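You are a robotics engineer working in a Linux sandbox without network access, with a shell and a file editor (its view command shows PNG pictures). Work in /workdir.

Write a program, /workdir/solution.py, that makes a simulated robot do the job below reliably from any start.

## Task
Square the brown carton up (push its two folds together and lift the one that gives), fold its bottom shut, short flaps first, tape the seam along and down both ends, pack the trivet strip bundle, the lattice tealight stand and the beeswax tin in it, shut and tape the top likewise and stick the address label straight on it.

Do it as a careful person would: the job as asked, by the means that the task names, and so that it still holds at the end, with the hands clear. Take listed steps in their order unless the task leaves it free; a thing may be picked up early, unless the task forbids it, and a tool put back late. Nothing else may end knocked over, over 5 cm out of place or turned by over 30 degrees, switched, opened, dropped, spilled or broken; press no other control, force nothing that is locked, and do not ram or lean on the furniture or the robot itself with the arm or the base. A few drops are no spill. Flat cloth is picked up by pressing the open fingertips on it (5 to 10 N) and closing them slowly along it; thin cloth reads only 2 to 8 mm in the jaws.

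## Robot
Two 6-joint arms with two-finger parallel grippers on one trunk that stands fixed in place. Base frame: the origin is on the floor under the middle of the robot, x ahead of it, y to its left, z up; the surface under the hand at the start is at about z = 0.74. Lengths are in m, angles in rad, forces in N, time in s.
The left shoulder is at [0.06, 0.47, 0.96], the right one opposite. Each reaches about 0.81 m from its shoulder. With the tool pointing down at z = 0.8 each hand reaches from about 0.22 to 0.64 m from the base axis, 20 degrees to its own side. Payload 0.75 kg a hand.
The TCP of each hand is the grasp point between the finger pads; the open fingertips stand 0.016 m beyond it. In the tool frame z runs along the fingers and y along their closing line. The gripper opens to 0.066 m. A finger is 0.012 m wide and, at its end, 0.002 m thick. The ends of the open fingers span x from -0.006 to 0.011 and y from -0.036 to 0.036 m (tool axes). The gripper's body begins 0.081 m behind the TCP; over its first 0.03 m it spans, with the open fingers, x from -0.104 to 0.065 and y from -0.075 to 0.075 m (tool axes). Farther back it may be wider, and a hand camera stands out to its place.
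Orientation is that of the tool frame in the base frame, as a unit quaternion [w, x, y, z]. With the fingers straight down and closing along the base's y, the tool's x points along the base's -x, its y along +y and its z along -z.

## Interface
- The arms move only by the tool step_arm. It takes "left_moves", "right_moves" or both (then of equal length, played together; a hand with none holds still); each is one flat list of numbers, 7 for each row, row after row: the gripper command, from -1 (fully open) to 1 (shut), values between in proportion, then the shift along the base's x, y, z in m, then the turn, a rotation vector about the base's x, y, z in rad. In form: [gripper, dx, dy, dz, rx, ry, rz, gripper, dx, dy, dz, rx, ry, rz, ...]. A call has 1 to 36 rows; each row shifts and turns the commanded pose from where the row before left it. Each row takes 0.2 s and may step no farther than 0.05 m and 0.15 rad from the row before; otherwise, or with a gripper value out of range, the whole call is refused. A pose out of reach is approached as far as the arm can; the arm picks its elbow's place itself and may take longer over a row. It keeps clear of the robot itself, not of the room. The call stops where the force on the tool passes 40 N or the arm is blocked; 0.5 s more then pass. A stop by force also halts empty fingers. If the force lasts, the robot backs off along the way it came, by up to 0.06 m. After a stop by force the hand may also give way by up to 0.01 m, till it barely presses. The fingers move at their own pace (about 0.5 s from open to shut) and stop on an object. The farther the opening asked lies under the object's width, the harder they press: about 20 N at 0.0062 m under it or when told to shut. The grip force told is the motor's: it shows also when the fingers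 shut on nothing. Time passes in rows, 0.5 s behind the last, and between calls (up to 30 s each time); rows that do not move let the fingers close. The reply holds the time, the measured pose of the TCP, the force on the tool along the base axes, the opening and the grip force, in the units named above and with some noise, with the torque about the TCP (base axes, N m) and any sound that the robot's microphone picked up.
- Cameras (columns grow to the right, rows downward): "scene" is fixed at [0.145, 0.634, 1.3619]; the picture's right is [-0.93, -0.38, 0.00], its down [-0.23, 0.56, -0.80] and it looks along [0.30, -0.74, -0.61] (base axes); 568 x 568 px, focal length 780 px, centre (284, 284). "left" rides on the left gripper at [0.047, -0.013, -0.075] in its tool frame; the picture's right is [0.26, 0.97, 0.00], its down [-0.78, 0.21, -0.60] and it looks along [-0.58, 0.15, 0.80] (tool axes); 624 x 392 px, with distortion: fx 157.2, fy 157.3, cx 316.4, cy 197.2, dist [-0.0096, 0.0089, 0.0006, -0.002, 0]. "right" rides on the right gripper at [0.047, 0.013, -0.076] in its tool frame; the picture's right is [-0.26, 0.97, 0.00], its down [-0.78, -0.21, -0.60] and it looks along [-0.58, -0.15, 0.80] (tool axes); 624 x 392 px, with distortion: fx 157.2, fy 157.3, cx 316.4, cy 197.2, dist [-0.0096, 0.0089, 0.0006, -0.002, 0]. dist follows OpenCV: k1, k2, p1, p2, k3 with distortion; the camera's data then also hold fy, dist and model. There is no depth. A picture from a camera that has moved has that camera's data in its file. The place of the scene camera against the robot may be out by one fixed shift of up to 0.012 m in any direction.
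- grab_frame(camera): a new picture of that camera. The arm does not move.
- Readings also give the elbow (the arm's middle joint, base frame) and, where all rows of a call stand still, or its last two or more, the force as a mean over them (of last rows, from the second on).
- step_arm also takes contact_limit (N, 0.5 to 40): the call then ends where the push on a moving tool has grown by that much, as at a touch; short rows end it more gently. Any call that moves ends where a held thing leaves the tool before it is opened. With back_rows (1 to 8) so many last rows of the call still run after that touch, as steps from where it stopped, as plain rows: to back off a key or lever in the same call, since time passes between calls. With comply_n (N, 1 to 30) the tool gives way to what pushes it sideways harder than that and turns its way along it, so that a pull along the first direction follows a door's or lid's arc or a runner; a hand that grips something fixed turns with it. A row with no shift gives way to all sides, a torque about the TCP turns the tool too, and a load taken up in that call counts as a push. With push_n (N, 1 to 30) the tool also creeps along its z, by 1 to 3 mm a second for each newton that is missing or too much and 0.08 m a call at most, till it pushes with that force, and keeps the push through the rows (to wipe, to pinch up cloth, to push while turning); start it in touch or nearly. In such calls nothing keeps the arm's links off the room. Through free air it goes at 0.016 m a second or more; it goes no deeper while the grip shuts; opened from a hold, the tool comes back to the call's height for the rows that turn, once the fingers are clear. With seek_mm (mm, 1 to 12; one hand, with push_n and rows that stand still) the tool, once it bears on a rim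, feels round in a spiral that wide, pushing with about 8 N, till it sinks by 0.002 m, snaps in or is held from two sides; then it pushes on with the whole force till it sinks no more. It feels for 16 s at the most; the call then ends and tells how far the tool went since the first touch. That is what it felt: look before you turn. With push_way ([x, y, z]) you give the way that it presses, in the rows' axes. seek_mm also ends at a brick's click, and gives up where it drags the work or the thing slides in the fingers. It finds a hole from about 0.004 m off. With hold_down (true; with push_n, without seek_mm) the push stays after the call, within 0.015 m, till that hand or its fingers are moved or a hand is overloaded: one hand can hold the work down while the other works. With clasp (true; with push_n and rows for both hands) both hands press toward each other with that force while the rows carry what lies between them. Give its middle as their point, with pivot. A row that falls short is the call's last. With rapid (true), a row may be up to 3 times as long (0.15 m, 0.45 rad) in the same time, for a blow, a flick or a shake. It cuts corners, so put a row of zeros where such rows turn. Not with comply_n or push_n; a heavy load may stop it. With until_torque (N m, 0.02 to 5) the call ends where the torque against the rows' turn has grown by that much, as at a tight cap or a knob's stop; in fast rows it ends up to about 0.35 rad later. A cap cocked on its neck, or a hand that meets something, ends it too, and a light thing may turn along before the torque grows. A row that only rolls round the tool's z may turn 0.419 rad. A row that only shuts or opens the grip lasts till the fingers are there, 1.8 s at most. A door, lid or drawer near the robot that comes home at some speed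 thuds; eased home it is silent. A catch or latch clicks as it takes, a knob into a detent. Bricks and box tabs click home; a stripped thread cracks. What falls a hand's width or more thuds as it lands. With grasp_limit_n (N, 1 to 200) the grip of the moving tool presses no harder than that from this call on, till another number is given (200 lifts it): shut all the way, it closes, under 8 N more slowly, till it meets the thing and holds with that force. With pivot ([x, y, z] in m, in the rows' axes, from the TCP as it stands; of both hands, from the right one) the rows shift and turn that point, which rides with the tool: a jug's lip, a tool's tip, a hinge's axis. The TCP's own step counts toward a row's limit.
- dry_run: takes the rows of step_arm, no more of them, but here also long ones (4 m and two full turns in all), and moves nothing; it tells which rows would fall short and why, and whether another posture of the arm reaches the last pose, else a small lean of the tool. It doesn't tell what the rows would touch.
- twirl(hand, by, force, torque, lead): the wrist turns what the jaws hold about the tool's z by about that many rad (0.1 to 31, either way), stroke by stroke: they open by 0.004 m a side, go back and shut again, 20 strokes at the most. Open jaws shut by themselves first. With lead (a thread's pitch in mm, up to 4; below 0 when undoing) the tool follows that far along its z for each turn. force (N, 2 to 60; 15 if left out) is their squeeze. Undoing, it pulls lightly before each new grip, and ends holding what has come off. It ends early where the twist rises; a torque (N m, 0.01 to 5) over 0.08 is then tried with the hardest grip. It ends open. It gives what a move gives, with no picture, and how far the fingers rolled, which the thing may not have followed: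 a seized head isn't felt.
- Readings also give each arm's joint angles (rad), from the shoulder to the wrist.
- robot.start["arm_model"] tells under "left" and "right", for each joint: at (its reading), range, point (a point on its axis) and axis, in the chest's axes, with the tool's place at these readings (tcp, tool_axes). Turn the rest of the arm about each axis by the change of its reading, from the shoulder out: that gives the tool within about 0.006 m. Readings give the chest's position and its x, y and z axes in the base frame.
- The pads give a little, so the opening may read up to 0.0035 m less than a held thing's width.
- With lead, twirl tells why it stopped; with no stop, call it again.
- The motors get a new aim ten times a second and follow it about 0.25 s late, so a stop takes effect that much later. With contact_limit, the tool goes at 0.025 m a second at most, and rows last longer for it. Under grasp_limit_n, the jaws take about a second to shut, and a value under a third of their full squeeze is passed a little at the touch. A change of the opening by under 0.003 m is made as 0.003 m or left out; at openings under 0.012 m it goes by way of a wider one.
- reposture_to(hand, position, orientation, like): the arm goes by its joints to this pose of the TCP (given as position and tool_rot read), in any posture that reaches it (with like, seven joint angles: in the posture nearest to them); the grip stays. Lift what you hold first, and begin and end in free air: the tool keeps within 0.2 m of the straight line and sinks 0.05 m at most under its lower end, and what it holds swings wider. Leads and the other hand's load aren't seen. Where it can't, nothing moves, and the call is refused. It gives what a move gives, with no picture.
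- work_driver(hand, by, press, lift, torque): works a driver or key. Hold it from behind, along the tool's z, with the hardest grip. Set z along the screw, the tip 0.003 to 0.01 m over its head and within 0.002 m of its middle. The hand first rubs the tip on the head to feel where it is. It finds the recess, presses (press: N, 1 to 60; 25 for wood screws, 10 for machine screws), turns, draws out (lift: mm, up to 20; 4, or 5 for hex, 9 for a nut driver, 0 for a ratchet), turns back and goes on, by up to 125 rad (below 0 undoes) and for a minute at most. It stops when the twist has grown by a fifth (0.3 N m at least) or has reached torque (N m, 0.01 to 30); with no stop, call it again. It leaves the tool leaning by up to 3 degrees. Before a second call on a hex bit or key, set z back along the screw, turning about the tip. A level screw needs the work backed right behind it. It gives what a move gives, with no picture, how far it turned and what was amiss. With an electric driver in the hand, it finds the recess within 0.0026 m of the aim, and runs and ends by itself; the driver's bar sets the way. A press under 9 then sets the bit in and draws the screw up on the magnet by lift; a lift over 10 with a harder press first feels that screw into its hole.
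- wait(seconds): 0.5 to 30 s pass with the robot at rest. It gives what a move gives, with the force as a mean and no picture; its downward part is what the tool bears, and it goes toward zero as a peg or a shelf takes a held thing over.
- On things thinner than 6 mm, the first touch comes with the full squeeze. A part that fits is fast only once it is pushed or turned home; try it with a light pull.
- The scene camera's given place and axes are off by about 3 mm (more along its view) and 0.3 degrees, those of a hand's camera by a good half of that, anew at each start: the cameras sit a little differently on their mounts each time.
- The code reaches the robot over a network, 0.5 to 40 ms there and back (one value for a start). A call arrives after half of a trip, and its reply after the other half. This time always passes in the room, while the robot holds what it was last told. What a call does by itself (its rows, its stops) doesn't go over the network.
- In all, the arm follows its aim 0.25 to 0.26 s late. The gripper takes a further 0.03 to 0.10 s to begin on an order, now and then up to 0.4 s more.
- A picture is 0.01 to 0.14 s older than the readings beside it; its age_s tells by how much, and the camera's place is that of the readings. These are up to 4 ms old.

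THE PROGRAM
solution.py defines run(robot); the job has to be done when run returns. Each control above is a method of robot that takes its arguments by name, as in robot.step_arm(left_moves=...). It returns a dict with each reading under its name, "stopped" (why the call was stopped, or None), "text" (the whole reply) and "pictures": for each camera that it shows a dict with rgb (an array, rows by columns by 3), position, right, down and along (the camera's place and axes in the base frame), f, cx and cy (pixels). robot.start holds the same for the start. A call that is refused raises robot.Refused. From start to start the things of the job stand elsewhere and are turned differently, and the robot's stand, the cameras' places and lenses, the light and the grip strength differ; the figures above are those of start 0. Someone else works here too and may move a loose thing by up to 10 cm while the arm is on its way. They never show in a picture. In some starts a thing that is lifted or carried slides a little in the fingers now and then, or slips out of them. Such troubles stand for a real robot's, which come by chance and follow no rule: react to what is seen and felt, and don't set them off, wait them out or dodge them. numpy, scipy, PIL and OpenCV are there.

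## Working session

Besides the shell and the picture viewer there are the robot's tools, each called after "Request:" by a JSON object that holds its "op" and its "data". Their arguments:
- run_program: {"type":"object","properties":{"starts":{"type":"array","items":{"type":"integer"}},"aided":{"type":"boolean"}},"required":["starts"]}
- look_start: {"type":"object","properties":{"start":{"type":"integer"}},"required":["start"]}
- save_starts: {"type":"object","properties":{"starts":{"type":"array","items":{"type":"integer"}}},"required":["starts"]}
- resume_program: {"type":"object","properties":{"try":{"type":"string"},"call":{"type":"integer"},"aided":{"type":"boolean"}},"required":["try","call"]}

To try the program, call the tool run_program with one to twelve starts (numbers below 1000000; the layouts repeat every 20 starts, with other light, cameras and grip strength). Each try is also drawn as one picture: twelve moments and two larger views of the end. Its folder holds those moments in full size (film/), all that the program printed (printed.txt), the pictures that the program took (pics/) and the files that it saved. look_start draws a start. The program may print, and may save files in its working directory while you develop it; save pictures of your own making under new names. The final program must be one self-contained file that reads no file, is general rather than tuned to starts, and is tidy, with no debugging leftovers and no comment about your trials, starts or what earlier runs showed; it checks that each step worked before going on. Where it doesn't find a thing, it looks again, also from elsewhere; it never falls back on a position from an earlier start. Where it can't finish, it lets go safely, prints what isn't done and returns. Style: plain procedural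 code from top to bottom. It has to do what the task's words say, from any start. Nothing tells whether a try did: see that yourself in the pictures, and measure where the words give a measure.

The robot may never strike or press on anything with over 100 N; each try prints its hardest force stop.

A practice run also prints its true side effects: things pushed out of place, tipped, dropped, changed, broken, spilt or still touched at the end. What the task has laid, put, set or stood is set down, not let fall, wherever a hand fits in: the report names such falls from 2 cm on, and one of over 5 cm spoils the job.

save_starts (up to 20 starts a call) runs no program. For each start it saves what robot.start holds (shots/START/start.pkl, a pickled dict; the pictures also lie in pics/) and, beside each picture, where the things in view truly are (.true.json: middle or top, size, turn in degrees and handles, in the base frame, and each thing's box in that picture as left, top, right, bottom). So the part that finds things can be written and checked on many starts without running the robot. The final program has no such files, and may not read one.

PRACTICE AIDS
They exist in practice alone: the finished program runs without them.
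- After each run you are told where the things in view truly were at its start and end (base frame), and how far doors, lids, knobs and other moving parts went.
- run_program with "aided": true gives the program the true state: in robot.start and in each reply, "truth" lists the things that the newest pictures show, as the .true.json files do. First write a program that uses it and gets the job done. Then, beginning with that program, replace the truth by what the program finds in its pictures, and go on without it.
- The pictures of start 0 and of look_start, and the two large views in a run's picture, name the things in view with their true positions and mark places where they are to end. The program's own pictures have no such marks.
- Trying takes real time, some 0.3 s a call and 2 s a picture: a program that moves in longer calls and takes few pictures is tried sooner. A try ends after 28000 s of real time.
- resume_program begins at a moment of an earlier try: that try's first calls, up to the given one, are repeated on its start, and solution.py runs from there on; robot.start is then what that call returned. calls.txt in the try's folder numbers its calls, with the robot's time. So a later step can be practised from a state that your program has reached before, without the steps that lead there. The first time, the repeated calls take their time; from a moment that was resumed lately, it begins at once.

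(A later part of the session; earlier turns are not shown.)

```bash
cd /workdir && cat dev/src/c_vision.py
```

```text
# ---------------------------------------------------------------- pictures

def ramp(values, low, high):
    return np.clip((values - low) / (high - low), 0, 1)


def colours(rgb):
    """Brightness and warmth, and how well each pixel fits each class of colour."""
    smooth = cv2.GaussianBlur(rgb.astype("f4"), (0, 0), 0.7) + 12
    light = np.log(smooth)
    tints = light[..., :2] - light[..., 1:]
    grey = np.vstack([tints[np.abs(tints).sum(-1) < 0.22][::16], np.zeros((1, 2), "f4")])
    red, yellow = np.moveaxis(tints - np.median(grey, 0), -1, 0)
    card = ramp(red + yellow, 0.15, 0.27)
    return {"light": smooth[..., 1], "warmth": smooth[..., 0] - smooth[..., 2], "card": card,
            "red": ramp(red, 0.42, 0.55), "yellow": ramp(yellow - red, 0.15, 0.25),
            "wood": card * ramp(red - yellow, -0.08, -0.03) * ramp(red, 0.55, 0.42),
            "white": ramp(light[..., 1], 4.95, 5.25) * (1 - card)}


def take(name):
    """A new picture, with what is needed to work out where its camera truly was."""
    shot = call("grab_frame", camera=name)["pictures"][name]
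    picture = {"name": name, "rgb": shot["rgb"], **colours(shot["rgb"]), "place": vec(*shot["position"]),
               "axes": np.column_stack([shot["right"], shot["down"], shot["along"]]),
               "focal": vec(shot["f"], shot.get("fy", shot["f"])), "centre": vec(shot["cx"], shot["cy"]),
               "lens": shot.get("dist", np.zeros(5)),
               "joints": {hand: read_joints(hand) for hand in HANDS},
               "gaps": {hand: opening(hand) for hand in HANDS}}
    height, width = picture["card"].shape
    pixels = np.stack(np.meshgrid(np.arange(2, width, 4), np.arange(2, height, 4)), -1)
    rays = np.dstack([(pixels - picture["centre"]) / picture["focal"], np.ones(pixels.shape[:2])])
    covered = hidden(2 * rays.reshape(-1, 3), seen_from(robot_boxes(picture), *camera_pose(picture)))
    clear = cv2.resize(1.0 - covered.reshape(rays.shape[:2]), (width - 4, height - 4))
    return {**picture, "clear": np.pad(clear, 2).astype("f4")}


def camera_pose(picture, x=None):
    """Where the camera was, by the calibration x."""
    x = BELIEF["x"] if x is None else x
    name, p, R = picture["name"], picture["place"], picture["axes"]
    mount = x[MOUNT[name]]
    p, R = p + R @ mount[:3], R @ rotation(mount[3:])
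    if name == "scene":
        return p, R
    read_p, read_R = forward(name, picture["joints"][name])
    true_p, true_R = forward(name, picture["joints"][name] + x[ZERO[name]])
    return true_p + true_R @ read_R.T @ (p - read_p), true_R @ read_R.T @ R


def project(picture, points):
    """The pixels of points that are given in the camera's axes."""
    x, y = (np.clip(points[..., i] / np.maximum(points[..., 2], 1e-3), -3, 3) for i in (0, 1))
    k1, k2, p1, p2, k3 = picture["lens"]
    r2 = x * x + y * y
    k = 1 + r2 * (k1 + r2 * (k2 + r2 * k3))
    bent = [x * k + 2 * p1 * x * y + p2 * (r2 + 2 * x * x), y * k + p1 * (r2 + 2 * y * y) + 2 * p2 * x * y]
    return np.stack(bent, -1) * picture["focal"] + picture["centre"]


def in_frame(picture, points):
    pixels = project(picture, points)
    size = vec(*picture["rgb"].shape[1::-1])
    return (points[..., 2] > 0.03) & (pixels > 2).all(-1) & (pixels < size - 3).all(-1)


def lookup(image, pixels):
    flat = pixels.reshape(len(pixels), -1, 2).astype("f4")
    values = cv2.remap(image, flat, None, cv2.INTER_LINEAR, borderMode=cv2.BORDER_REPLICATE)
    return values.reshape(pixels.shape[:-1] + image.shape[2:])


# Things are modelled as boxes: (middles, axes, half sizes), one row for each box.

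def as_boxes(boxes):
    return tuple(np.array(column) for column in zip(*boxes))


def seen_from(boxes, p, R):
    return (boxes[0] - p) @ R, R.T @ boxes[1], boxes[2]


def hidden(points, boxes):
    """Which of the points, in the camera's axes, lie behind one of the boxes."""
    middles, axes, halves = boxes
    origin = -np.einsum("kij,ki->kj", axes, middles)[:, None]
    rays = points @ axes + 1e-12
    halves = np.maximum(halves - 0.0004, 1e-5)[:, None]
    a, b = (-halves - origin) / rays, (halves - origin) / rays
    enter, leave = np.minimum(a, b).max(-1), np.maximum(a, b).min(-1)
    return ((enter < leave) & (enter < 0.999) & (leave > 0)).any(0)


DECK = vec(0, 0, 0.815), np.eye(3), vec(0.175, 0.6, 0.02)
FINGER = ((0.004, 0.012, 0.010, 0.0035), (-0.021, 0.013, 0.017, 0.0075), (-0.057, 0.024, 0.025, 0.012))
BODY = [(vec(0, 0, -0.098), vec(0.022, 0.075, 0.017)), (vec(0.045, 0, -0.1), vec(0.02, 0.035, 0.022)),
        (vec(-0.05, 0, -0.135), vec(0.054, 0.035, 0.03)), (vec(0, 0, -0.165), vec(0.04, 0.04, 0.05))]


def hand_boxes(gap):
    """The fingers and the body of a gripper, in its tool's axes."""
    fingers = [(vec(0.002, s * (gap / 2 + thickness - 0.001), z), vec(width, thickness, length))
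               for s in (1, -1) for z, length, width, thickness in FINGER]
    return [(middle, np.eye(3), half) for middle, half in fingers + BODY]


def moved(boxes, p, R):
    return [(p + R @ middle, R @ axes, half) for middle, axes, half in boxes]


def robot_boxes(picture):
    """The parts of the robot that may hide something in a picture."""
    boxes = [DECK]
    for hand in HANDS:
        p, R, points, _ = chain(hand, picture["joints"][hand] + BELIEF["x"][ZERO[hand]])
        parts = hand_boxes(picture["gaps"][hand])
        boxes += moved(parts[:6] if hand == picture["name"] else parts, p, R)
        for a, b in ((points[1], points[2]), (points[2], points[4])):
            half = vec(0.04, 0.045, np.linalg.norm(b - a) / 2 + 0.02)
            boxes.append(((a + b) / 2, frame(b - a, Z + 0.01 * X), half))
    return as_boxes(boxes)


def edge_points(halves, spacing):
    """Points along the boxes' edges: their box, their place in it and the edge's direction."""
    rows = [(k, np.insert(vec(*signs), axis, t) * half, np.eye(3)[axis])
            for k, half in enumerate(halves) for axis in range(3)
            for signs in itertools.product((-1, 1), repeat=2)
            for count in [int(2 * half[axis] / spacing)]
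            for t in (np.arange(count) + 0.5) / max(count, 1) * 2 - 1]
    return tuple(np.array(column) for column in zip(*rows))


def placed(edges, boxes, chosen=slice(None), along=0):
    box, place, direction = (column[chosen] for column in edges)
    return boxes[0][box] + np.einsum("nij,nj->ni", boxes[1][box], place + along * direction)


def edge_profiles(picture, colour, boxes, points, across, reach):
    """For each point of a model's edges: how much like that edge the pixels across it look."""
    pixels, along = project(picture, points), across[:, ::-1] * vec(1, -1)
    steps = np.arange(-reach, reach + 1.0)
    grid = (pixels[:, None, None] + steps[:, None, None] * across[:, None, None]
            + vec(-2, 0, 2)[:, None] * along[:, None, None])
    strips = lookup(np.dstack([picture["light"], 1.5 * picture["warmth"], colour]), grid)
    strips[..., :2] /= strips[..., :1].mean((1, 2), keepdims=True)
    mean = strips.mean(2)
    slope = np.linalg.norm(np.gradient(mean[..., :2], axis=1), axis=-1)
    slant = np.linalg.norm(strips[:, :, 2, :2] - strips[:, :, 0, :2], axis=-1) / 4
    strength = np.maximum(slope - 1.5 * slant - 0.008, 0)
    peaks = (slope == maximum_filter1d(slope, 3, axis=1)) * strength / (strength + 0.04)
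    aside = np.c_[2.5 * across / picture["focal"], np.zeros(len(points))] * points[:, 2:]
    outline = hidden(9 * (points + aside), boxes) * 1.0 - hidden(9 * (points - aside), boxes)
    padded = np.pad(mean[..., 2], ((0, 0), (3, 3)), "edge")
    ahead, behind = padded[:, 6:], padded[:, :-6]
    inside = np.where(outline[:, None] > 0, ahead, behind)
    right_colours = np.where(outline[:, None] == 0, 0.6 * np.maximum(ahead, behind),
                             0.25 * inside + 0.75 * np.maximum(outline[:, None] * (ahead - behind), 0))
    return peaks * right_colours, slope, outline != 0


def search(profiles, weights, J, start, spread):
    """Samples ever closer round the step of the parameters that puts most points on edges."""
    reach, rows = profiles.shape[1] // 2, np.arange(len(J))
    step = np.zeros(len(start))
    for _ in range(4):
        blur = max(0.9, 0.35 * np.sqrt(np.median(np.einsum("ni,ij,nj->n", J, spread, J))))
        soft = np.max([np.roll(profiles, k, 1) * np.exp(-k * k / (2 * blur * blur))
                       for k in range(-int(2 * blur), int(2 * blur) + 1)], axis=0)
        soft[:, [0, -1]] = 0
        tries = np.vstack([step, CHANCE.multivariate_normal(step, spread, 600)])
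        places = np.clip(np.rint(tries @ J.T + reach), 0, 2 * reach).astype(int)
        merit = soft[rows, places] @ weights - 0.003 * weights.sum() * ((start + tries) ** 2).sum(1)
        best = tries[np.argsort(-merit)[:30]]
        step, spread = best.mean(0), 0.25 * spread + 0.75 * np.cov(best.T)
    return step, spread


def refine(profiles, slope, weights, J, start):
    """Least squares on the nearest edges: the step, its information and each point's support."""
    reach, rows = profiles.shape[1] // 2, np.arange(len(J))
    steps, step = np.arange(-reach, reach + 1.0), np.zeros(len(start))
    for _ in range(3):
        near = profiles * np.exp(-(steps - (J @ step)[:, None]) ** 2 / 3.4)
        k = np.clip(near.argmax(1), 1, 2 * reach - 1)
        support = near[rows, k]
        low, mid, high = (slope[rows, k + j] for j in (-1, 0, 1))
        found = steps[k] + np.clip(0.5 * (low - high) / np.minimum(low + high - 2 * mid, -1e-6), -0.5, 0.5)
        weighted = 0.25 * J.T * support * weights
        step = np.linalg.solve(weighted @ J + np.eye(len(step)), weighted @ found - start)
    return step, weighted @ J, support


def in_sight(picture, edges, boxes, robot):
    """The edge points that can be seen: their numbers and places, the way across them and their weights."""
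    points = placed(edges, boxes)
    chosen = np.flatnonzero(in_frame(picture, points))
    chosen = chosen[~hidden(points[chosen], boxes)]
    chosen = chosen[~hidden(points[chosen], robot)]
    along = project(picture, placed(edges, boxes, chosen, 0.002)) - project(picture, points[chosen])
    length = np.linalg.norm(along, axis=1) + 1e-9
    return chosen, points[chosen], along[:, ::-1] * vec(-1, 1) / length[:, None], np.minimum(2 * length, 1)


def fit_edges(picture, colour, edges, model, covariance):
    """Fits model(y), boxes in the camera's axes, to a picture; y is near 0 by the covariance.

    Gives y, its information, a score and the share of the visible outline that was found.
    """
    root = np.linalg.cholesky(covariance)
    w, spread = np.zeros(len(root)), np.eye(len(root))
    robot = seen_from(robot_boxes(picture), *camera_pose(picture))
    for turn in range(7):
        boxes = model(root @ w)
        chosen, points, across, weights = in_sight(picture, edges, boxes, robot)
        if len(chosen) < 10:
            return {"y": 0 * w, "information": 0 * spread, "score": 0, "share": 0}
        pixels = project(picture, points)
        J = np.array([((project(picture, placed(edges, model(root @ (w + 0.01 * e)), chosen)) - pixels)
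                       * across).sum(1) / 0.01 for e in np.eye(len(w))]).T
        reach = int(np.clip(2.5 * np.percentile(np.einsum("ni,ij,nj->n", J, spread, J), 80) ** 0.5, 6, 60))
        profiles, slope, outline = edge_profiles(picture, colour, boxes, points, across, reach)
        if turn < 4:
            step, spread = search(profiles, weights, J, w, spread)
            spread = (4 if turn < 3 else 0) * spread + 1e-4 * np.eye(len(w))
        else:
            step, information, support = refine(profiles, slope, weights, J, w)
        w = w + step
    back = np.linalg.inv(root)
    return {"y": root @ w, "information": back.T @ information @ back, "score": support @ weights,
            "share": ((support > 0.1) * weights) @ outline / (weights @ outline + 3)}


CHANCE = np.random.default_rng(0)


# ---------------------------------------------------------------- the carton's model
# Its x runs along the long walls and its z toward the top flaps. The walls are numbered
# round it, 0 and 2 being the long ones; flaps 0 to 3 are their top flaps and 4 to 7 their
# bottom flaps. A flap's angle is 0 in line with its wall and 90 when shut, and the corner
# angle between walls 0 and 3 is 2 when the carton lies flat and 90 when it is square.

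LENGTH, WIDTH, CARD, FLAP = 0.21, 0.14, 0.0035, 0.07
HINGE = (0.0505, 0.047) * 2
END, FLANK, LID = LENGTH / 2 + CARD, WIDTH / 2 + CARD, HINGE[0] + CARD / 2
PANELS = 0.5 * np.array([(LENGTH, 2 * HINGE[0], CARD), (WIDTH, 2 * HINGE[1], CARD)] * 2
                        + [(LENGTH - 2 * CARD, FLAP, CARD), (WIDTH - 2 * CARD, FLAP, CARD)] * 4)
CARTON_EDGES = edge_points(PANELS, 0.008)

# One belief holds the joints' zero errors, the cameras' mounts and the carton's state.
ZERO = {"left": slice(0, 6), "right": slice(6, 12)}
MOUNT = {"left": slice(12, 18), "right": slice(18, 24), "scene": slice(24, 30)}
PLACE, TURN, CORNER, FLAPS, CARTON = slice(30, 33), slice(33, 36), 36, slice(37, 45), slice(30, 45)
RIG_SPREAD = vec(*[0.035, 0.01, 0.012, 0.07, 0.035, 0.06] * 2, *([0.0018] * 3 + [0.003] * 3) * 2,
                 *[0.012] * 3, *[0.006] * 3)
BELIEF = {}


def folds(corner):
    """The four folds between the walls, in the carton's axes."""
    short, long = WIDTH * compass(-corner), LENGTH * X
    return np.array([-long - short, long - short, long + short, short - long]) / 2


def carton(x=None):
    """The carton's middle, axes, corner angle and flap angles."""
    x = BELIEF["x"] if x is None else x
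    return x[PLACE].copy(), rotation(x[TURN]) @ BELIEF["axes"], x[CORNER], x[FLAPS].copy()


def carton_boxes(p, R, corner, flaps):
    middles, axes = np.zeros((12, 3)), np.zeros((12, 3, 3))
    ends = folds(corner)
    for wall in range(4):
        a, b = ends[wall], ends[(wall + 1) % 4]
        along = unit(b - a)
        out = vec(-along[1], along[0], 0)
        middles[wall], axes[wall] = (a + b + CARD * out) / 2, (along, Z, out)
        for flap, up in ((wall, Z), (wall + 4, -Z)):
            c, s = cos(flaps[flap]), sin(flaps[flap])
            middles[flap + 4] = middles[wall] + HINGE[wall] * up + FLAP / 2 * (c * up - s * out)
            axes[flap + 4] = along, c * up - s * out, c * out + s * up
    return middles @ R.T + p, R @ axes.transpose(0, 2, 1), PANELS


def expect(p=None, R=None, corner=None, flaps=None):
    """Sets what the carton should be like after a step; flaps maps numbers to angles."""
    x = BELIEF["x"]
    now = carton()
    BELIEF["axes"], x[TURN] = now[1] if R is None else R, 0
    x[PLACE], x[CORNER] = now[0] if p is None else p, now[2] if corner is None else corner
    for flap, angle in (flaps or {}).items():
        x[FLAPS][flap] = angle


def doubt(slide=0.004, yaw=1.5, corner=0.0, flaps=None, rise=0.0005, tilt=0.2):
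    """Widens the belief by how far the carton may have got from what is expected."""
    angles = [(flaps or {}).get(flap, 0.2) for flap in range(8)]
    spread = vec(slide, slide, rise, *np.radians([tilt, tilt, yaw]), corner, *angles)
    BELIEF["P"][CARTON, CARTON] += np.diag(spread ** 2)


def observe(picture, tries=2):
    """Improves the belief by the carton's edges in a picture; tells how well they fitted."""
    def relative(x):
        eye, axes = camera_pose(picture, x)
        p, R, corner, flaps = carton(x)
        return (p - eye) @ axes, axes.T @ R, np.r_[corner, flaps]

    def change(x):
        p, R, shape = relative(x)
        return np.r_[p - start[0], turn_between(start[1], R), shape - start[2]]

    def model(y):
        shape = start[2] + y[6:]
        return carton_boxes(start[0] + y[:3], rotation(y[3:6]) @ start[1], shape[0], shape[1:])

    x, P = BELIEF["x"], BELIEF["P"]
    start = relative(x)
    H = np.array([change(x + 1e-4 * e) / 1e-4 for e in np.eye(len(x))]).T
    C = H @ P @ H.T + np.diag(vec(*[0.0007] * 3, *[0.003] * 3, 0.1, *[0.4] * 8) ** 2)
    fit = max((fit_edges(picture, picture["card"], CARTON_EDGES, model, C) for _ in range(tries)),
              key=lambda f: f["score"])
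    if fit["share"] < 0.5 or fit["score"] < 12:
        return 0
    gain = P @ H.T @ np.linalg.inv(C)
    left = np.linalg.inv(np.linalg.inv(C) + fit["information"])
    BELIEF.update(x=x + gain @ fit["y"], P=P - gain @ (C - left) @ gain.T)
    return fit["score"]


def upper_flaps():
    """The numbers of the flaps on top, the long ones first; none while the carton lies."""
    up = carton()[1][2, 2]
    return [flap + 4 * (up < 0) for flap in (0, 2, 1, 3) if abs(up) > 0.8]


def flap_angle(flap, pictures):
    """The angle at which the edges of a flap fit the pictures best."""
    p, R, corner, flaps = carton()
    box, place, direction = edge_points(PANELS[flap + 4][None], 0.005)
    edges = [column[place[:, 1] > 0.01 - FLAP / 2] for column in (box + flap + 4, place, direction)]
    angles = np.r_[flaps[flap], -60:111:2]
    merits = 6.0 * np.exp(-((angles - flaps[flap]) / 15) ** 2)
    for picture in pictures:
        eye = camera_pose(picture)
        robot = seen_from(robot_boxes(picture), *eye)
        for k, angle in enumerate(angles):
            flaps[flap] = angle
            boxes = seen_from(carton_boxes(p, R, corner, flaps), *eye)
            chosen, points, across, weights = in_sight(picture, edges, boxes, robot)
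            if len(chosen):
                profiles = edge_profiles(picture, picture["card"], boxes, points, across, 4)[0]
                merits[k] += ((profiles * np.exp(-np.arange(-4, 5) ** 2 / 5)).max(1) - 0.07) @ weights
    return angles[merits.argmax()]
```

```bash
cd /workdir && cat dev/src/d_find.py dev/src/e_carry.py dev/w.py
```

```text
# ---------------------------------------------------------------- finding things

SURVEY = {
    "left": ((-0.5, 0.3, 0.9, -0.1, 1.9, 1.5), (-0.6, 0.0, 1.9, -0.9, 0.7, 0.6),
             (-1.1, 0.7, 0.8, 0.0, 1.5, 0.6), (-1.2, 0.2, 1.8, 0.7, 0.4, -1.0),
             (-1.0, 0.2, 1.8, -0.7, 0.6, -1.7)),
    "right": ((-0.3, -0.1, 1.6, -0.2, 1.8, -2.1), (-0.9, 0.2, 2.0, 0.7, 1.7, 0.3),
              (0.0, -0.3, 2.4, 1.0, 0.9, -1.0), (0.6, 0.2, 1.0, -0.3, 1.8, -1.7),
              (0.6, 0.2, 1.4, -0.2, 1.7, -0.4), (0.9, 0.3, 1.4, -0.1, 1.3, 1.0))}


def survey(turn):
    """Pictures of the whole table from many sides, first by one hand and then by the other."""
    pictures = []
    travel({hand: vec(*HOME[hand], 0, 1.5, 0) for hand in HANDS}, dict.fromkeys(HANDS, OPEN))
    for hand in HANDS:
        for q in SURVEY[hand]:
            swing({hand: [vec(*q) + vec(0, 0, 0, turn, 0, 0)] * 2})
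            pictures.append(take(hand))
        pictures.append(take("scene"))
        go_home(hand)
    return pictures


def patch(middle, half_x, half_y, cell):
    """A level grid of points."""
    x, y = (cell * np.arange(-int(half / cell), int(half / cell) + 1) for half in (half_x, half_y))
    return level(middle) + np.stack(np.meshgrid(x, y, [0], indexing="ij"), -1)[:, :, 0]


def mosaic(pictures, colour, points):
    """How much of a colour the pictures show at the points, the steeper views counting more."""
    total, weight = np.zeros((2, *points.shape[:-1]))
    for picture in pictures:
        eye, axes = camera_pose(picture)
        rays = (points - eye) @ axes
        steep = (eye[2] - points[..., 2]) / np.linalg.norm(rays, axis=-1)
        pixels = project(picture, rays)
        seen = lookup(picture["clear"], pixels) * (rays[..., 2] > 0.03) * (steep > 0.35) * steep ** 2
        total += seen * lookup(picture[colour], pixels)
        weight += seen
    return total / (weight + 1e-6)


def oblong(length, width, x0=0, y0=0):
    return lambda x, y: np.maximum(np.abs(x - x0) - length / 2, np.abs(y - y0) - width / 2)


def disc(radius, x0=0, y0=0):
    return lambda x, y: np.hypot(x - x0, y - y0) - radius


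# A look is a list of (colour, height, outline); an outline gives the distance to its edge.
LOOKS = {
    "carton": [("card", 0.005, oblong(LENGTH + WIDTH, 2 * (HINGE[0] + FLAP)))],
    "trivet": [("wood", 0.019, lambda x, y: oblong(0.046, 0.042, 0.047)(np.abs(x), y)),
               ("white", 0.019, oblong(0.048, 0.042))],
    "stand": [("wood", 0.025, lambda x, y: np.maximum(oblong(0.052, 0.052)(x, y), -disc(0.018)(x, y))),
              ("white", 0.022, disc(0.018))],
    "tin": [("yellow", 0.02, disc(0.02))],
    "label": [("white", 0.075, oblong(0.114, 0.076))],
    "leaflet": [("white", 0.005, oblong(0.03, 0.42, 0.015))],
    "gun": [("red", 0.04, oblong(0.12, 0.022)), ("red", 0.054, disc(0.035, 0.13, 0.024))]}
EXTENT = {"carton": 0.24, "trivet": 0.09, "stand": 0.05, "tin": 0.035, "label": 0.085,
          "leaflet": 0.24, "gun": 0.18}
YAWS = {"carton": range(-180, 0, 3), "trivet": range(-90, 90, 6), "stand": range(0, 90, 10), "tin": [0],
        "label": range(-90, 90, 5), "leaflet": range(-30, 30, 3), "gun": range(-60, 60, 3)}
TABLE_TOP = vec(0.44, -0.22, 0), 0.34, 0.68


def best_match(name, pictures, area, cell, yaws):
    """How well, where and at which heading the look of a thing best fits within an area."""
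    grid = patch(area[0], area[1] + EXTENT[name], area[2] + EXTENT[name], cell)
    allowed = (np.abs(grid - level(area[0]))[..., :2] <= area[1:]).all(-1)
    views = [mosaic(pictures, colour, grid + (TABLE + height) * Z) for colour, height, _ in LOOKS[name]]
    found = []
    for yaw in yaws:
        x, y, _ = np.moveaxis(patch(NIL, EXTENT[name], EXTENT[name], cell) @ about(Z, yaw), -1, 0)
        merit = 0
        for view, (_, _, outline) in zip(views, LOOKS[name]):
            inside = ramp(outline(x, y), cell / 2, -cell / 2)
            border = (outline(x, y) < 0.006 + 0.1 * EXTENT[name]) - inside
            kernel = inside / inside.sum() - (0.5 if name == "carton" else 1) * border / border.sum()
            merit = merit + allowed * cv2.filter2D(view, -1, kernel) / len(views)
        found.append((merit.max(), yaw, np.unravel_index(merit.argmax(), merit.shape)))
    merit, yaw, cell = max(found)
    return merit, grid[cell], yaw


def locate(name, pictures, area=TABLE_TOP):
    """The merit, place and heading of a thing on the table."""
    _, place, yaw = best_match(name, pictures, area, 0.004, YAWS[name])
    return best_match(name, pictures, (place, 0.006, 0.006), 0.001, yaw + np.arange(-6, 7) * (name != "tin"))


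def lying(yaw):
    """The axes of the carton when it lies on its front wall."""
    return np.column_stack([compass(yaw), -Z, compass(yaw + 90)])


def calibrate(pictures):
    """Finds the flat carton, either way round, and fits the arms and cameras to it."""
    _, place, yaw = best_match("carton", pictures, (vec(0.35, -0.22, 0), 0.2, 0.3), 0.006, YAWS["carton"])
    prior = np.diag(RIG_SPREAD ** -2)
    for hand in HANDS:
        J = jacobian(hand, vec(*HOME[hand], 0, 1.5, 0))
        prior[ZERO[hand], ZERO[hand]] += J.T @ J / 0.012 ** 2
    outcomes = []
    for turn in (0, 180):
        BELIEF.update(x=np.zeros(45))
        expect(place + (TABLE + CARD + WIDTH * sin(2) / 2) * Z, lying(yaw + turn), 2)
        for _ in range(2):
            BELIEF["P"] = np.pad(np.linalg.inv(prior), (0, 15))
            doubt(0.015, 3, rise=0.0002, tilt=0.05)
            scores = [observe(picture) for picture in pictures]
        outcomes.append((sum(scores), np.count_nonzero(scores), dict(BELIEF)))
    _, fitted, belief = max(outcomes, key=lambda outcome: outcome[0])
    BELIEF.update(belief)
    return fitted >= 7


THING = {}
SURE = {"trivet": 0.5, "stand": 0.3, "tin": 0.4, "label": 0.55, "leaflet": 0.3, "gun": 0.45}


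def find_everything():
    """Calibrates and notes where each thing is; looks round again if something is missing."""
    pictures = []
    for turn in (0, 0.15):
        pictures += survey(turn)
        if calibrate(pictures):
            found = {name: locate(name, pictures) for name in SURE}
            THING.update({name: seen[1:] for name, seen in found.items() if seen[0] > SURE[name]})
            if len(THING) == len(SURE):
                return
    raise RuntimeError(f"found only {list(THING)}")


def look(*cameras, **doubts):
    """Brings the belief about the carton up to date, searching wider if it is not in place."""
    pictures = [take(camera) for camera in cameras or HANDS]
    doubt(**doubts)
    for _ in range(3):
        before = BELIEF["x"].copy(), BELIEF["P"].copy()
        if sum(observe(picture) for picture in pictures):
            for flap in upper_flaps():
                BELIEF["x"][FLAPS][flap] = flap_angle(flap, pictures)
            BELIEF.update(x=np.r_[before[0][:CARTON.start], BELIEF["x"][CARTON]], P=before[1])
            if sum(observe(picture) for picture in pictures):
                return pictures
        doubt(0.025, 8)
    raise RuntimeError("the carton is not to be seen where it should be")


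# ---------------------------------------------------------------- carrying the goods

GOODS = {"trivet": vec(0.14, 0.042, 0.019), "stand": vec(0.052, 0.052, 0.04), "tin": vec(0.05, 0.05, 0.02)}
GRIP_HEIGHT = {"trivet": 0.021, "stand": 0.036, "tin": 0.021}
SYMMETRY = {"trivet": 180, "stand": 90, "tin": 30}
LEANS = (0, 10, -10, 20, -20, 30, -30, 40, -40)


def block(middle, size):
    """A box that stands on the point middle."""
    return middle + size[2] / 2 * Z, np.eye(3), size / 2


def body(name, place, yaw):
    """The boxes of a thing. Its place is on the floor under it, the table's height being 0."""
    if name == "label":
        yaw, parts = wrap(yaw, 180), [block(0.015 * X, vec(0.146, 0.12, 0.076))]
    elif name == "gun":
        parts = [block(NIL, vec(0.13, 0.03, 0.044)), block(vec(0.125, 0.024, 0), vec(0.12, 0.11, 0.058)),
                 block(vec(0.21, -0.02, 0), vec(0.08, 0.055, 0.058))]
    elif name == "leaflet":
        parts = [(vec(0.097 + s * 0.046, 0, 0.133), about(Y, -20 * s), vec(0.003, 0.21, 0.141)) for s in (1, -1)]
    else:
        parts = [block(NIL, GOODS[name] * (vec(0.9, 0.9, 1) if name == "tin" else 1))]
    return moved(parts, place + TABLE * Z, about(Z, yaw))


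def obstacles(*but):
    boxes = [DECK] + [box for name in THING if name not in but for box in body(name, *THING[name])]
    return as_boxes(boxes + ([] if "carton" in but else list(zip(*carton_boxes(*carton())))))


def outline(boxes):
    boxes = as_boxes(boxes)
    return placed(edge_points(np.maximum(boxes[2], 0.005), 0.01), boxes)


def clearance(points, boxes):
    """How near the points come to the boxes."""
    beyond = np.abs((points - boxes[0][:, None]) @ boxes[1]) - boxes[2][:, None]
    return (np.linalg.norm(np.maximum(beyond, 0), axis=-1) + np.minimum(beyond.max(-1), 0)).min()


def hand_room(p, R, boxes, points=outline(hand_boxes(OPEN))):
    points = points @ R.T + p
    near = np.linalg.norm(np.maximum(np.abs(((p - boxes[0])[:, None] @ boxes[1])[:, 0]) - boxes[2], 0), axis=1) < 0.2
    return clearance(points, [column[near] for column in boxes]) if near.any() else 0.1


def grasps(hand, name, place, yaw, lean, boxes):
    """The poses, with their room, in which a hand can hold a good at a place."""
    found = []
    for way in yaw + np.arange(0, 360, SYMMETRY[name]):
        R = frame(sin(lean) * compass(way) - cos(lean) * Z, compass(way))
        p = place + (TABLE + GRIP_HEIGHT[name]) * Z - 0.0025 * R[:, 0]
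        if postures(hand, p + 0.07 * Z, R) and postures(hand, p, R):
            found.append((hand_room(p, R, boxes), p, R))
    return sorted((g for g in found if g[0] > 0.003), key=lambda g: -g[0])


def carry_path(start, end, height, turn):
    """Up from one grasp, across at a height while turning about the upright, and down to the other."""
    first, last = start[0] + 0.07 * Z, end[0] + 0.07 * Z
    across = []
    for t in shares(max(10, abs(turn) / 7)):
        p = first + t * (last - first)
        p[2] += np.interp(t, (0, 0.15, 0.85, 1), (0, 1, 1, 0)) * max(height - p[2], 0)
        across.append((first + np.interp(t, (0.15, 0.85), (0, 1)) * level(last - first) + (p[2] - first[2]) * Z,
                       about(Z, t * turn) @ start[1]))
    return [(first, start[1]), start, (first, start[1]), *across, end]


def plan_carry(name, targets, height):
    """The best way found of taking a good to one of the targets, which come in order of merit."""
    boxes = obstacles(name)
    picks = {(hand, lean): grasps(hand, name, *THING[name], lean, boxes) for hand in HANDS for lean in LEANS}
    best = (0.003, None)
    for rank, target in enumerate(targets):
        for (hand, lean), starts in picks.items():
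            ceiling = 0.016 - 0.0001 * abs(lean) - 0.0002 * rank
            ends = grasps(hand, name, *target, lean, boxes) if starts and ceiling > best[0] else []
            for (room, *start), (other, *end) in itertools.product(starts[:4], ends[:4]):
                merit = ceiling - max(0.016 - min(room, other), 0) * ceiling / 0.016
                turn = wrap(heading(end[1][:, 1]) - heading(start[1][:, 1]))
                for turn in (turn, turn - 360 * np.sign(turn)):
                    if merit > best[0] and abs(turn) < 230:
                        path = carry_path(start, end, height, turn)
                        if best_posture(hand, path)[0] > 0.08:
                            best = merit, (hand, path, (target[0], THING[name][1] + turn))
    return best[1]


def refind(name, hand):
    """Looks for a thing from where the hand is; tells whether it is still in its place."""
    place, yaw = THING[name]
    pictures = [take(hand)]
    merit, *seen = locate(name, pictures, (place, 0.02, 0.02))
    if merit > SURE[name] and np.linalg.norm(seen[0] - place) < 0.012:
        THING[name] = seen[0], yaw + wrap(seen[1] - yaw, SYMMETRY.get(name, 360)) * (name != "tin")
        return True
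    return False


def search_for(name):
    """Looks for a thing that has been moved, first from above its last place, then everywhere."""
    pictures = []
    for hand, q in sorted(((hand, vec(*q)) for hand in HANDS for q in SURVEY[hand]),
                          key=lambda view: np.linalg.norm(level(forward(*view)[0]) - THING[name][0])):
        travel({hand: q}, {hand: OPEN})
        pictures.append(take(hand))
        go_home(hand)
        merit, *seen = locate(name, pictures, (THING[name][0], 0.16, 0.16))
        if len(pictures) > 2 and merit > SURE[name]:
            THING[name] = tuple(seen)
            return
    raise RuntimeError(f"the {name} is lost")


def carry(name, targets, height):
    """Takes a good to one of the targets; tells whether any of them was within reach."""
    for _ in range(4):
        plan = plan_carry(name, targets, height)
        if not plan:
            return False
        hand, path, target = plan
        before = THING[name]
        reach({hand: [(*path[0], OPEN)] + path})
        if not refind(name, hand):
            search_for(name)
            continue
        turn = THING[name][1] - before[1]
        start = THING[name][0] + about(Z, turn) @ (path[1][0] - before[0]), about(Z, turn) @ path[1][1]
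        path = carry_path(start, path[-1], height, target[1] - THING[name][1])
        if pick_and_put(hand, GOODS[name][1], path):
            THING[name] = target
            return True
        search_for(name)
    raise RuntimeError(f"the {name} could not be carried")


def pick_and_put(hand, width, path):
    """Grips gently, carries, sets down and lets go; tells whether the good came all the way."""
    def holding():
        return abs(opening(hand) - width) < 0.007

    above, (end, R) = path[-2][0], path[-1]
    go({hand: path[0]})
    settle(hand, within=0.002)
    go({hand: path[1]}, step=0.015)
    go({hand: (None, None, width - 0.012)}, still=3, grasp_limit_n=12)
    arrived = holding()
    if arrived:
        try:
            go({hand: path[2]}, step=0.015)
            play({hand: path[3:-1]})
            settle(hand, within=0.002)
            go({hand: (end + 0.008 * Z,)}, step=0.015)
            arrived = holding()
            go({hand: (end - 0.002 * Z,)}, step=0.004, free=False)
        except RuntimeError:
            if holding():
                raise
            arrived = False
    go({hand: (None, None, min(width + 0.012, OPEN))}, still=1, grasp_limit_n=200)
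    shift({hand: (above[2] if arrived else max(path[0][0][2], ARM[hand]["p"][2])) * Z - ARM[hand]["p"][2] * Z})
    go_home(hand)
    return arrived


def table_places(name, busy, wish):
    """Free places for a good among the other things, the nearest to the wished one first."""
    others = obstacles(name)
    leftmost = THING["label"][0][1] + 0.1
    shape = outline(body(name, NIL, 0))
    found = []
    for x, y in itertools.product(np.arange(0.26, 0.61, 0.02), np.arange(leftmost - 0.03, -0.3, -0.02)):
        for yaw in {"trivet": (0, 45, 90, 135), "stand": (0, 45), "tin": (0,)}[name]:
            points = shape @ about(Z, yaw).T + vec(x, y, 0)
            on_table = points[:, 0].min() > 0.225 and points[:, 1].max() < leftmost
            if on_table and clearance(points, others) > 0.012 and clearance(points, busy) > 0.007:
                found.append((np.linalg.norm(vec(x, y, 0) - wish), (vec(x, y, 0), yaw)))
    return [target for _, target in sorted(found, key=lambda f: f[0])][:60]


def make_room(busy):
    """Moves those goods aside that lie where the carton and the hands will be."""
    for _ in range(2 * len(GOODS)):
        in_the_way = [name for name in GOODS if clearance(outline(body(name, *THING[name])), busy) < 0.005]
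        if not any(carry(name, table_places(name, busy, THING[name][0]), 0.87) for name in in_the_way):
            break
    if in_the_way:
        raise RuntimeError(f"there is no room to put the {in_the_way[0]} aside")


"""dev wrapper around sol.py: counts calls, keeps truth, saves/restores state"""
import sys, pickle, glob, os, traceback, time
sys.path.insert(0,'/workdir/dev')
import numpy as np
import sol
from sol import *
import box
np.set_printoptions(precision=4,suppress=True,linewidth=170)
D={'n':0,'T':{},'new':{},'pics':[]}
STATE=[k for k in ('ARM','BELIEF','THING','SITE','GUN') if hasattr(sol,k)]
_call=sol.call; _take=sol.take
def dcall(name,**kw):
    D['n']+=1; r=_call(name,**kw)
    if name=='grab_frame' and r.get('truth') is not None: D['new']={t['name']:t for t in r['truth']}; D['T'].update(D['new'])
    if r.get('heard') and D.get('loud',1): print('      heard',D['n'],r['heard'])
    if r.get('stopped') or 'out of reach' in r.get('text','') or 'would meet' in r.get('text',''): print('   STOP',D['n'],name,r.get('stopped'),[l[:160] for l in r['text'].split('\n') if 'reach' in l or 'meet' in l])
    snap(); return r
def dtake(name):
    p=_take(name); p['truth']=D['new']; p['n']=D['n']; return p
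sol.call=call=dcall; sol.take=take=dtake
def snap():
    if D.get('dry'): return
    with open('states.pkl','ab') as f: pickle.dump(dict(n=D['n'],T=D['T'],reading={k:v for k,v in LINK['reading'].items() if k not in('pictures','truth','arm_model')},**{k:getattr(sol,k) for k in STATE}),f)
def states(run,start='*'):
    o={}
    with open(glob.glob(f'/workdir/runs/{run:03d}_start{start}')[0]+'/states.pkl','rb') as f:
        while True:
            try: s=pickle.load(f)
            except EOFError: return o
            o[s['n']]=s
def restore(robot,run,n,start='*'):
    s=states(run,start)[n]; D.update(n=n,T=s['T']); LINK.update(robot=robot,reading=s['reading'])
    for k in STATE: getattr(sol,k).clear(); getattr(sol,k).update(s.get(k,{}))
def mark(name): snap(); print('MARK',name,'call',D['n'],'t',LINK['reading']['time_s'])
def slim(p): return {k:v for k,v in p.items() if k not in('light','warmth','card','red','yellow','wood','white','clear')}
def guard(f):
    def run(robot):
        try: f(robot)
        except Exception as e:
            print('ABORT',repr(e)[:200],[(t.name,t.lineno) for t in traceback.extract_tb(e.__traceback__)][1:])
        if not D.get('dry'): snap(); print('.\n'*3+' '*3000)
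    return run
NAMES={'trivet':'trivet strip bundle','stand':'lattice tealight stand','tin':'beeswax tin','label':'address label','gun':'red tape gun'}
def true_place(name,T=None):
    t=(T or D['T'])[NAMES[name]]; c=np.array(t['handles'][0] if name=='gun' else t['centre']); return c+D.get('off',NIL),t['yaw']+(90 if name=='label' else 0)
PERIOD={'trivet':180,'stand':90,'tin':1,'label':180,'gun':360}
def to_robot(p,R=None):
    Q,t=D['T'].get('frame',(np.eye(3),NIL)); return Q@p+t if R is None else (Q@p+t,Q@R)
def true_place(name,T=None):
    t=(T or D['T'])[NAMES[name]]; c=np.array(t['handles'][0] if name=='gun' else t['centre']); return to_robot(c),t['yaw']+(90 if name=='label' else 0)+heading(D['T'].get('frame',(np.eye(3),))[0][:,0])
def align():
    D['T'].pop('frame',None); N=[n for n in NAMES if NAMES[n] in D['T']]
    a=level(np.array([true_place(n)[0] for n in N]+[box.state(D['T'])[0]]*3)); b=level(np.array([THING[n][0] for n in N]+[carton()[0]]*3)); A,B=a-a.mean(0),b-b.mean(0)
    Q=about(Z,np.degrees(np.arctan2(np.cross(A,B)[:,2].sum(),(A*B).sum()))); D['T']['frame']=Q,b.mean(0)-Q@a.mean(0)
    print('align',(D['T']['frame'][1]*1000).round(),round(heading(Q[:,0]),1),'worst',np.abs(A@Q.T-B).max().round(4))
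FL=[f'{n} {e} flap' for e in('top','bottom') for n in box.WALLS]
def truth(T=None):
    p,R,th,ang=box.state(T or D['T']); return (*to_robot(p,R),th,np.array([ang.get(k,np.nan) for k in FL]))
def compare(tag,T):
    p,R,c,f=carton(); s='%s n=%d (%.3f %.3f %.3f) yaw %.0f c %.0f f %s'%(tag,D['n'],*p,heading(R[:,0]),c,' '.join('%.0f'%a for a in f))
    try:
        q,Q,th,g=truth(T); e=(p-q)*1000; a=np.degrees(np.linalg.norm(turn_between(R,Q))); s+=' | err %.0f %.0f %.0f a %.1f c %.0f'%(*e,a,c-th)+''.join(' f%d=%.0f'%(i,g[i]) for i in range(8) if abs(f[i]-g[i])>5)
    except Exception as e: s+=' | no truth'
    print(s)
_look=sol.look
def dlook(*cams,**kw):
    if D.get('dry'): return []
    B={k:v.copy() for k,v in BELIEF.items()}; got=[]; tk=sol.take; sol.take=lambda c:(got.append(tk(c)),got[-1])[1]
    try: return _look(*cams,**kw)
    finally:
        sol.take=tk; T={}
        for p in got: T.update(p['truth'])
        tag=sys._getframe(1).f_code.co_name
        with open('looks.pkl','ab') as f: pickle.dump(dict(tag=tag,n=D['n'],B=B,kw=kw,pics=[slim(p) for p in got],T=T,frame=D['T'].get('frame')),f)
        if D.get('loud',1): compare(tag,T)
        snap()
sol.look=look=dlook
```

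Request:
{"op": "resume_program", "data": {"try": "068_start35", "call": 113, "aided": true}}

```text
start 35: the program ran to its end; ended at 349 s after 52 calls; force stops 1, the hardest at 40 N; side effects: order carton right is still touched; order carton left is still touched; picture: runs/070_start35/film.png
truly, at the start (base frame, m): brown carton middle [0.34, -0.105, 0.742], turned -87.0 degrees; trivet strip bundle middle [0.396, 0.238, 0.749], turned 41.0 degrees; brown carton inside top [0.295, -0.108, 0.813], turned -87.0 degrees; lattice tealight stand middle [0.342, 0.079, 0.76], turned 33.0 degrees; beeswax tin middle [0.599, 0.096, 0.75], turned 4.0 degrees; address label middle [0.54, 0.242, 0.815], turned -106.0 degrees; brown carton left wall middle [0.338, -0.07, 0.748], turned to 2.0 degrees (shut 90.0, open 0.0); brown carton left top flap middle [0.42, -0.066, 0.748], turned to 0.0 degrees (shut 90.0, open 0.0); brown carton left bottom flap middle [0.255, -0.074, 0.748], turned to 0.0 degrees (shut 90.0, open 0.0); brown carton front top flap middle [0.426, -0.101, 0.742], turned to 0.0 degrees (shut 90.0, open 0.0); brown carton front bottom flap middle [0.253, -0.11, 0.742], turned to 0.0 degrees (shut 90.0, open 0.0); brown carton back wall middle [0.347, -0.245, 0.751], turned to 178.0 degrees (shut 90.0, open 0.0); brown carton back top flap middle [0.433, -0.241, 0.751], turned to 0.0 degrees (shut 90.0, open 0.0); brown carton back bottom flap middle [0.261, -0.249, 0.751], turned to 0.0 degrees (shut 90.0, open 0.0); brown carton right wall middle [0.349, -0.28, 0.744], turned to 2.0 degrees (shut 90.0, open 0.0); brown carton right top flap middle [0.431, -0.276, 0.744], turned to -0.0 degrees (shut 90.0, open 0.0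)
truly, at the end (base frame, m): brown carton middle [0.319, -0.132, 0.889], turned 156.0 degrees; trivet strip bundle middle [0.396, 0.238, 0.749], turned 41.0 degrees; brown carton inside top [0.275, -0.189, 0.934], turned 156.0 degrees; lattice tealight stand middle [0.377, 0.127, 0.76], turned 1.0 degrees; beeswax tin middle [0.599, 0.096, 0.75], turned 4.0 degrees; address label middle [0.54, 0.242, 0.815], turned -106.0 degrees; brown carton left wall middle [0.38, -0.238, 0.928], turned to 90.0 degrees (shut 90.0, open 0.0); brown carton left bottom flap middle [0.335, -0.216, 0.962], turned to 87.0 degrees (shut 90.0, open 0.0); brown carton left top flap middle [0.404, -0.254, 0.851], turned to 0.0 degrees (shut 90.0, open 0.0); brown carton back wall middle [0.258, -0.262, 0.896], turned to 90.0 degrees (shut 90.0, open 0.0); brown carton front bottom flap middle [0.286, -0.144, 0.958], turned to 52.5 degrees (shut 90.0, open 0.0); brown carton back bottom flap middle [0.249, -0.223, 0.962], turned to 52.5 degrees (shut 90.0, open 0.0); brown carton front top flap middle [0.343, -0.149, 0.808], turned to 1.1 degrees (shut 90.0, open 0.0); brown carton back top flap middle [0.283, -0.278, 0.815], turned to 0.6 degrees (shut 90.0, open 0.0); brown carton right bottom flap middle [0.213, -0.16, 0.914], turned to 87.0 degrees (shut 90.0, open 0.0); brown carton right wall middle [0.197, -0.156, 0.856], turned to 90.0 degrees (shut 90.0, open 0.0)
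truly, parts that move: brown carton left wall turns from 90 (shut) to 0 (open) degrees: 2 at the start, 2 to 90 on the way, 90 at the end; brown carton left top flap turns from 90 (shut) to 0 (open) degrees: 0 at the start, 0 to 0 on the way, 0 at the end; brown carton left bottom flap turns from 90 (shut) to 0 (open) degrees: 0 at the start, 0 to 139.7 on the way, 87 at the end; brown carton front top flap turns from 90 (shut) to 0 (open) degrees: 0 at the start, 0 to 1.1 on the way, 1.1 at the end; brown carton front bottom flap turns from 90 (shut) to 0 (open) degrees: 0 at the start, -1.3 to 90.5 on the way, 52.5 at the end; brown carton back wall turns from 90 (shut) to 0 (open) degrees: 178 at the start, 90 to 178 on the way, 90 at the end; brown carton back top flap turns from 90 (shut) to 0 (open) degrees: 0 at the start, 0 to 1.6 on the way, 0.6 at the end; brown carton back bottom flap turns from 90 (shut) to 0 (open) degrees: 0 at the start, 0 to 90.5 on the way, 52.5 at the end
```

```bash
cd /workdir && dev/p; tail -12 runs/070_start35/calls.txt | cut -c1-250
```

```text
070_start35
approach n=117 0.325 -0.171 0.863 yaw -90 c 88 f 0 0 0 -0 -2 44 -2 41 | err -0 0 1 a 0.3 c -0
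 short [[0.1 3.7 -3.3] [-1 3 -1] [-0.1 -3.7 -3.3] [-1 -1 -2]]
 short [[0.2 5.2 -4.7] [-1 2 3] [-0.2 -5.2 -4.7] [-1 -0 0]]
MARK short call 125 t 256.2
approach n=129 0.324 -0.171 0.862 yaw -90 c 88 f 1 0 -0 0 -2 82 0 86 | err -2 0 1 a 0.3 c -0
MARK turned call 135 t 280.2
approach n=139 0.292 -0.168 0.861 yaw -178 c 88 f 1 1 0 -0 -2 86 -0 85 | err -1 0 -0 a 0.3 c 0
 long -2 -4 [[3 0 -4] [3 -1 -1]]
 long 4 4 [[6 -0 -2] [2 -1 -2]]
 long 10 10 [[6 -1 -2] [2 -2 -2]]
 long 16 15 [[6 2 -4] [3 -2 -0]]
 long 22 22 [[5 0 -4] [3 -2 -0]]
 long 27 30 [[4 0 -6] [3 -2 -1]]
 long 33 36 [[4 1 -7] [3 -3 -2]]
 long 39 43 [[3 1 -8] [3 -3 -3]]
 long 45 49 [[4 3 -8] [3 -4 -4]]
 long 55 61 [[4 -0 -7] [3 -3 -3]]
 long 70 72 [[4 -1 -2] [3 0 2]]
 long 85 87 [[1 -2 -1] [2 -0 1]]
 long 96 87 [[2 -4 7] [3 4 9]]
MARK long call 156 t 329.1
approach n=160 0.290 -0.169 0.861 yaw -179 c 90 f 1 1 1 0 54 87 55 86 | err -1 -0 -1 a 0.1 c 0
 STOP 165 step_arm stopped in row 23 right hand: the force on the tool passed its limit at 40 N the readings are from after the stop; the commanded pose is now the measured one []
ABORT RuntimeError'a move was cut short stopped in row 23 right hand: the force on the tool passed its limit at 40 N the readings are from after the stop; the commanded pose is now the measured one' [
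154 306.7 s step_arm
155 327.2 s wait
156 329.1 s step_arm
157 336.9 s step_arm
158 338.8 s step_arm
159 338.8 s grab_frame
160 338.9 s grab_frame
161 341.7 s step_arm
162 342.4 s step_arm
163 343.1 s step_arm
164 343.8 s step_arm
165 349.0 s step_arm
```

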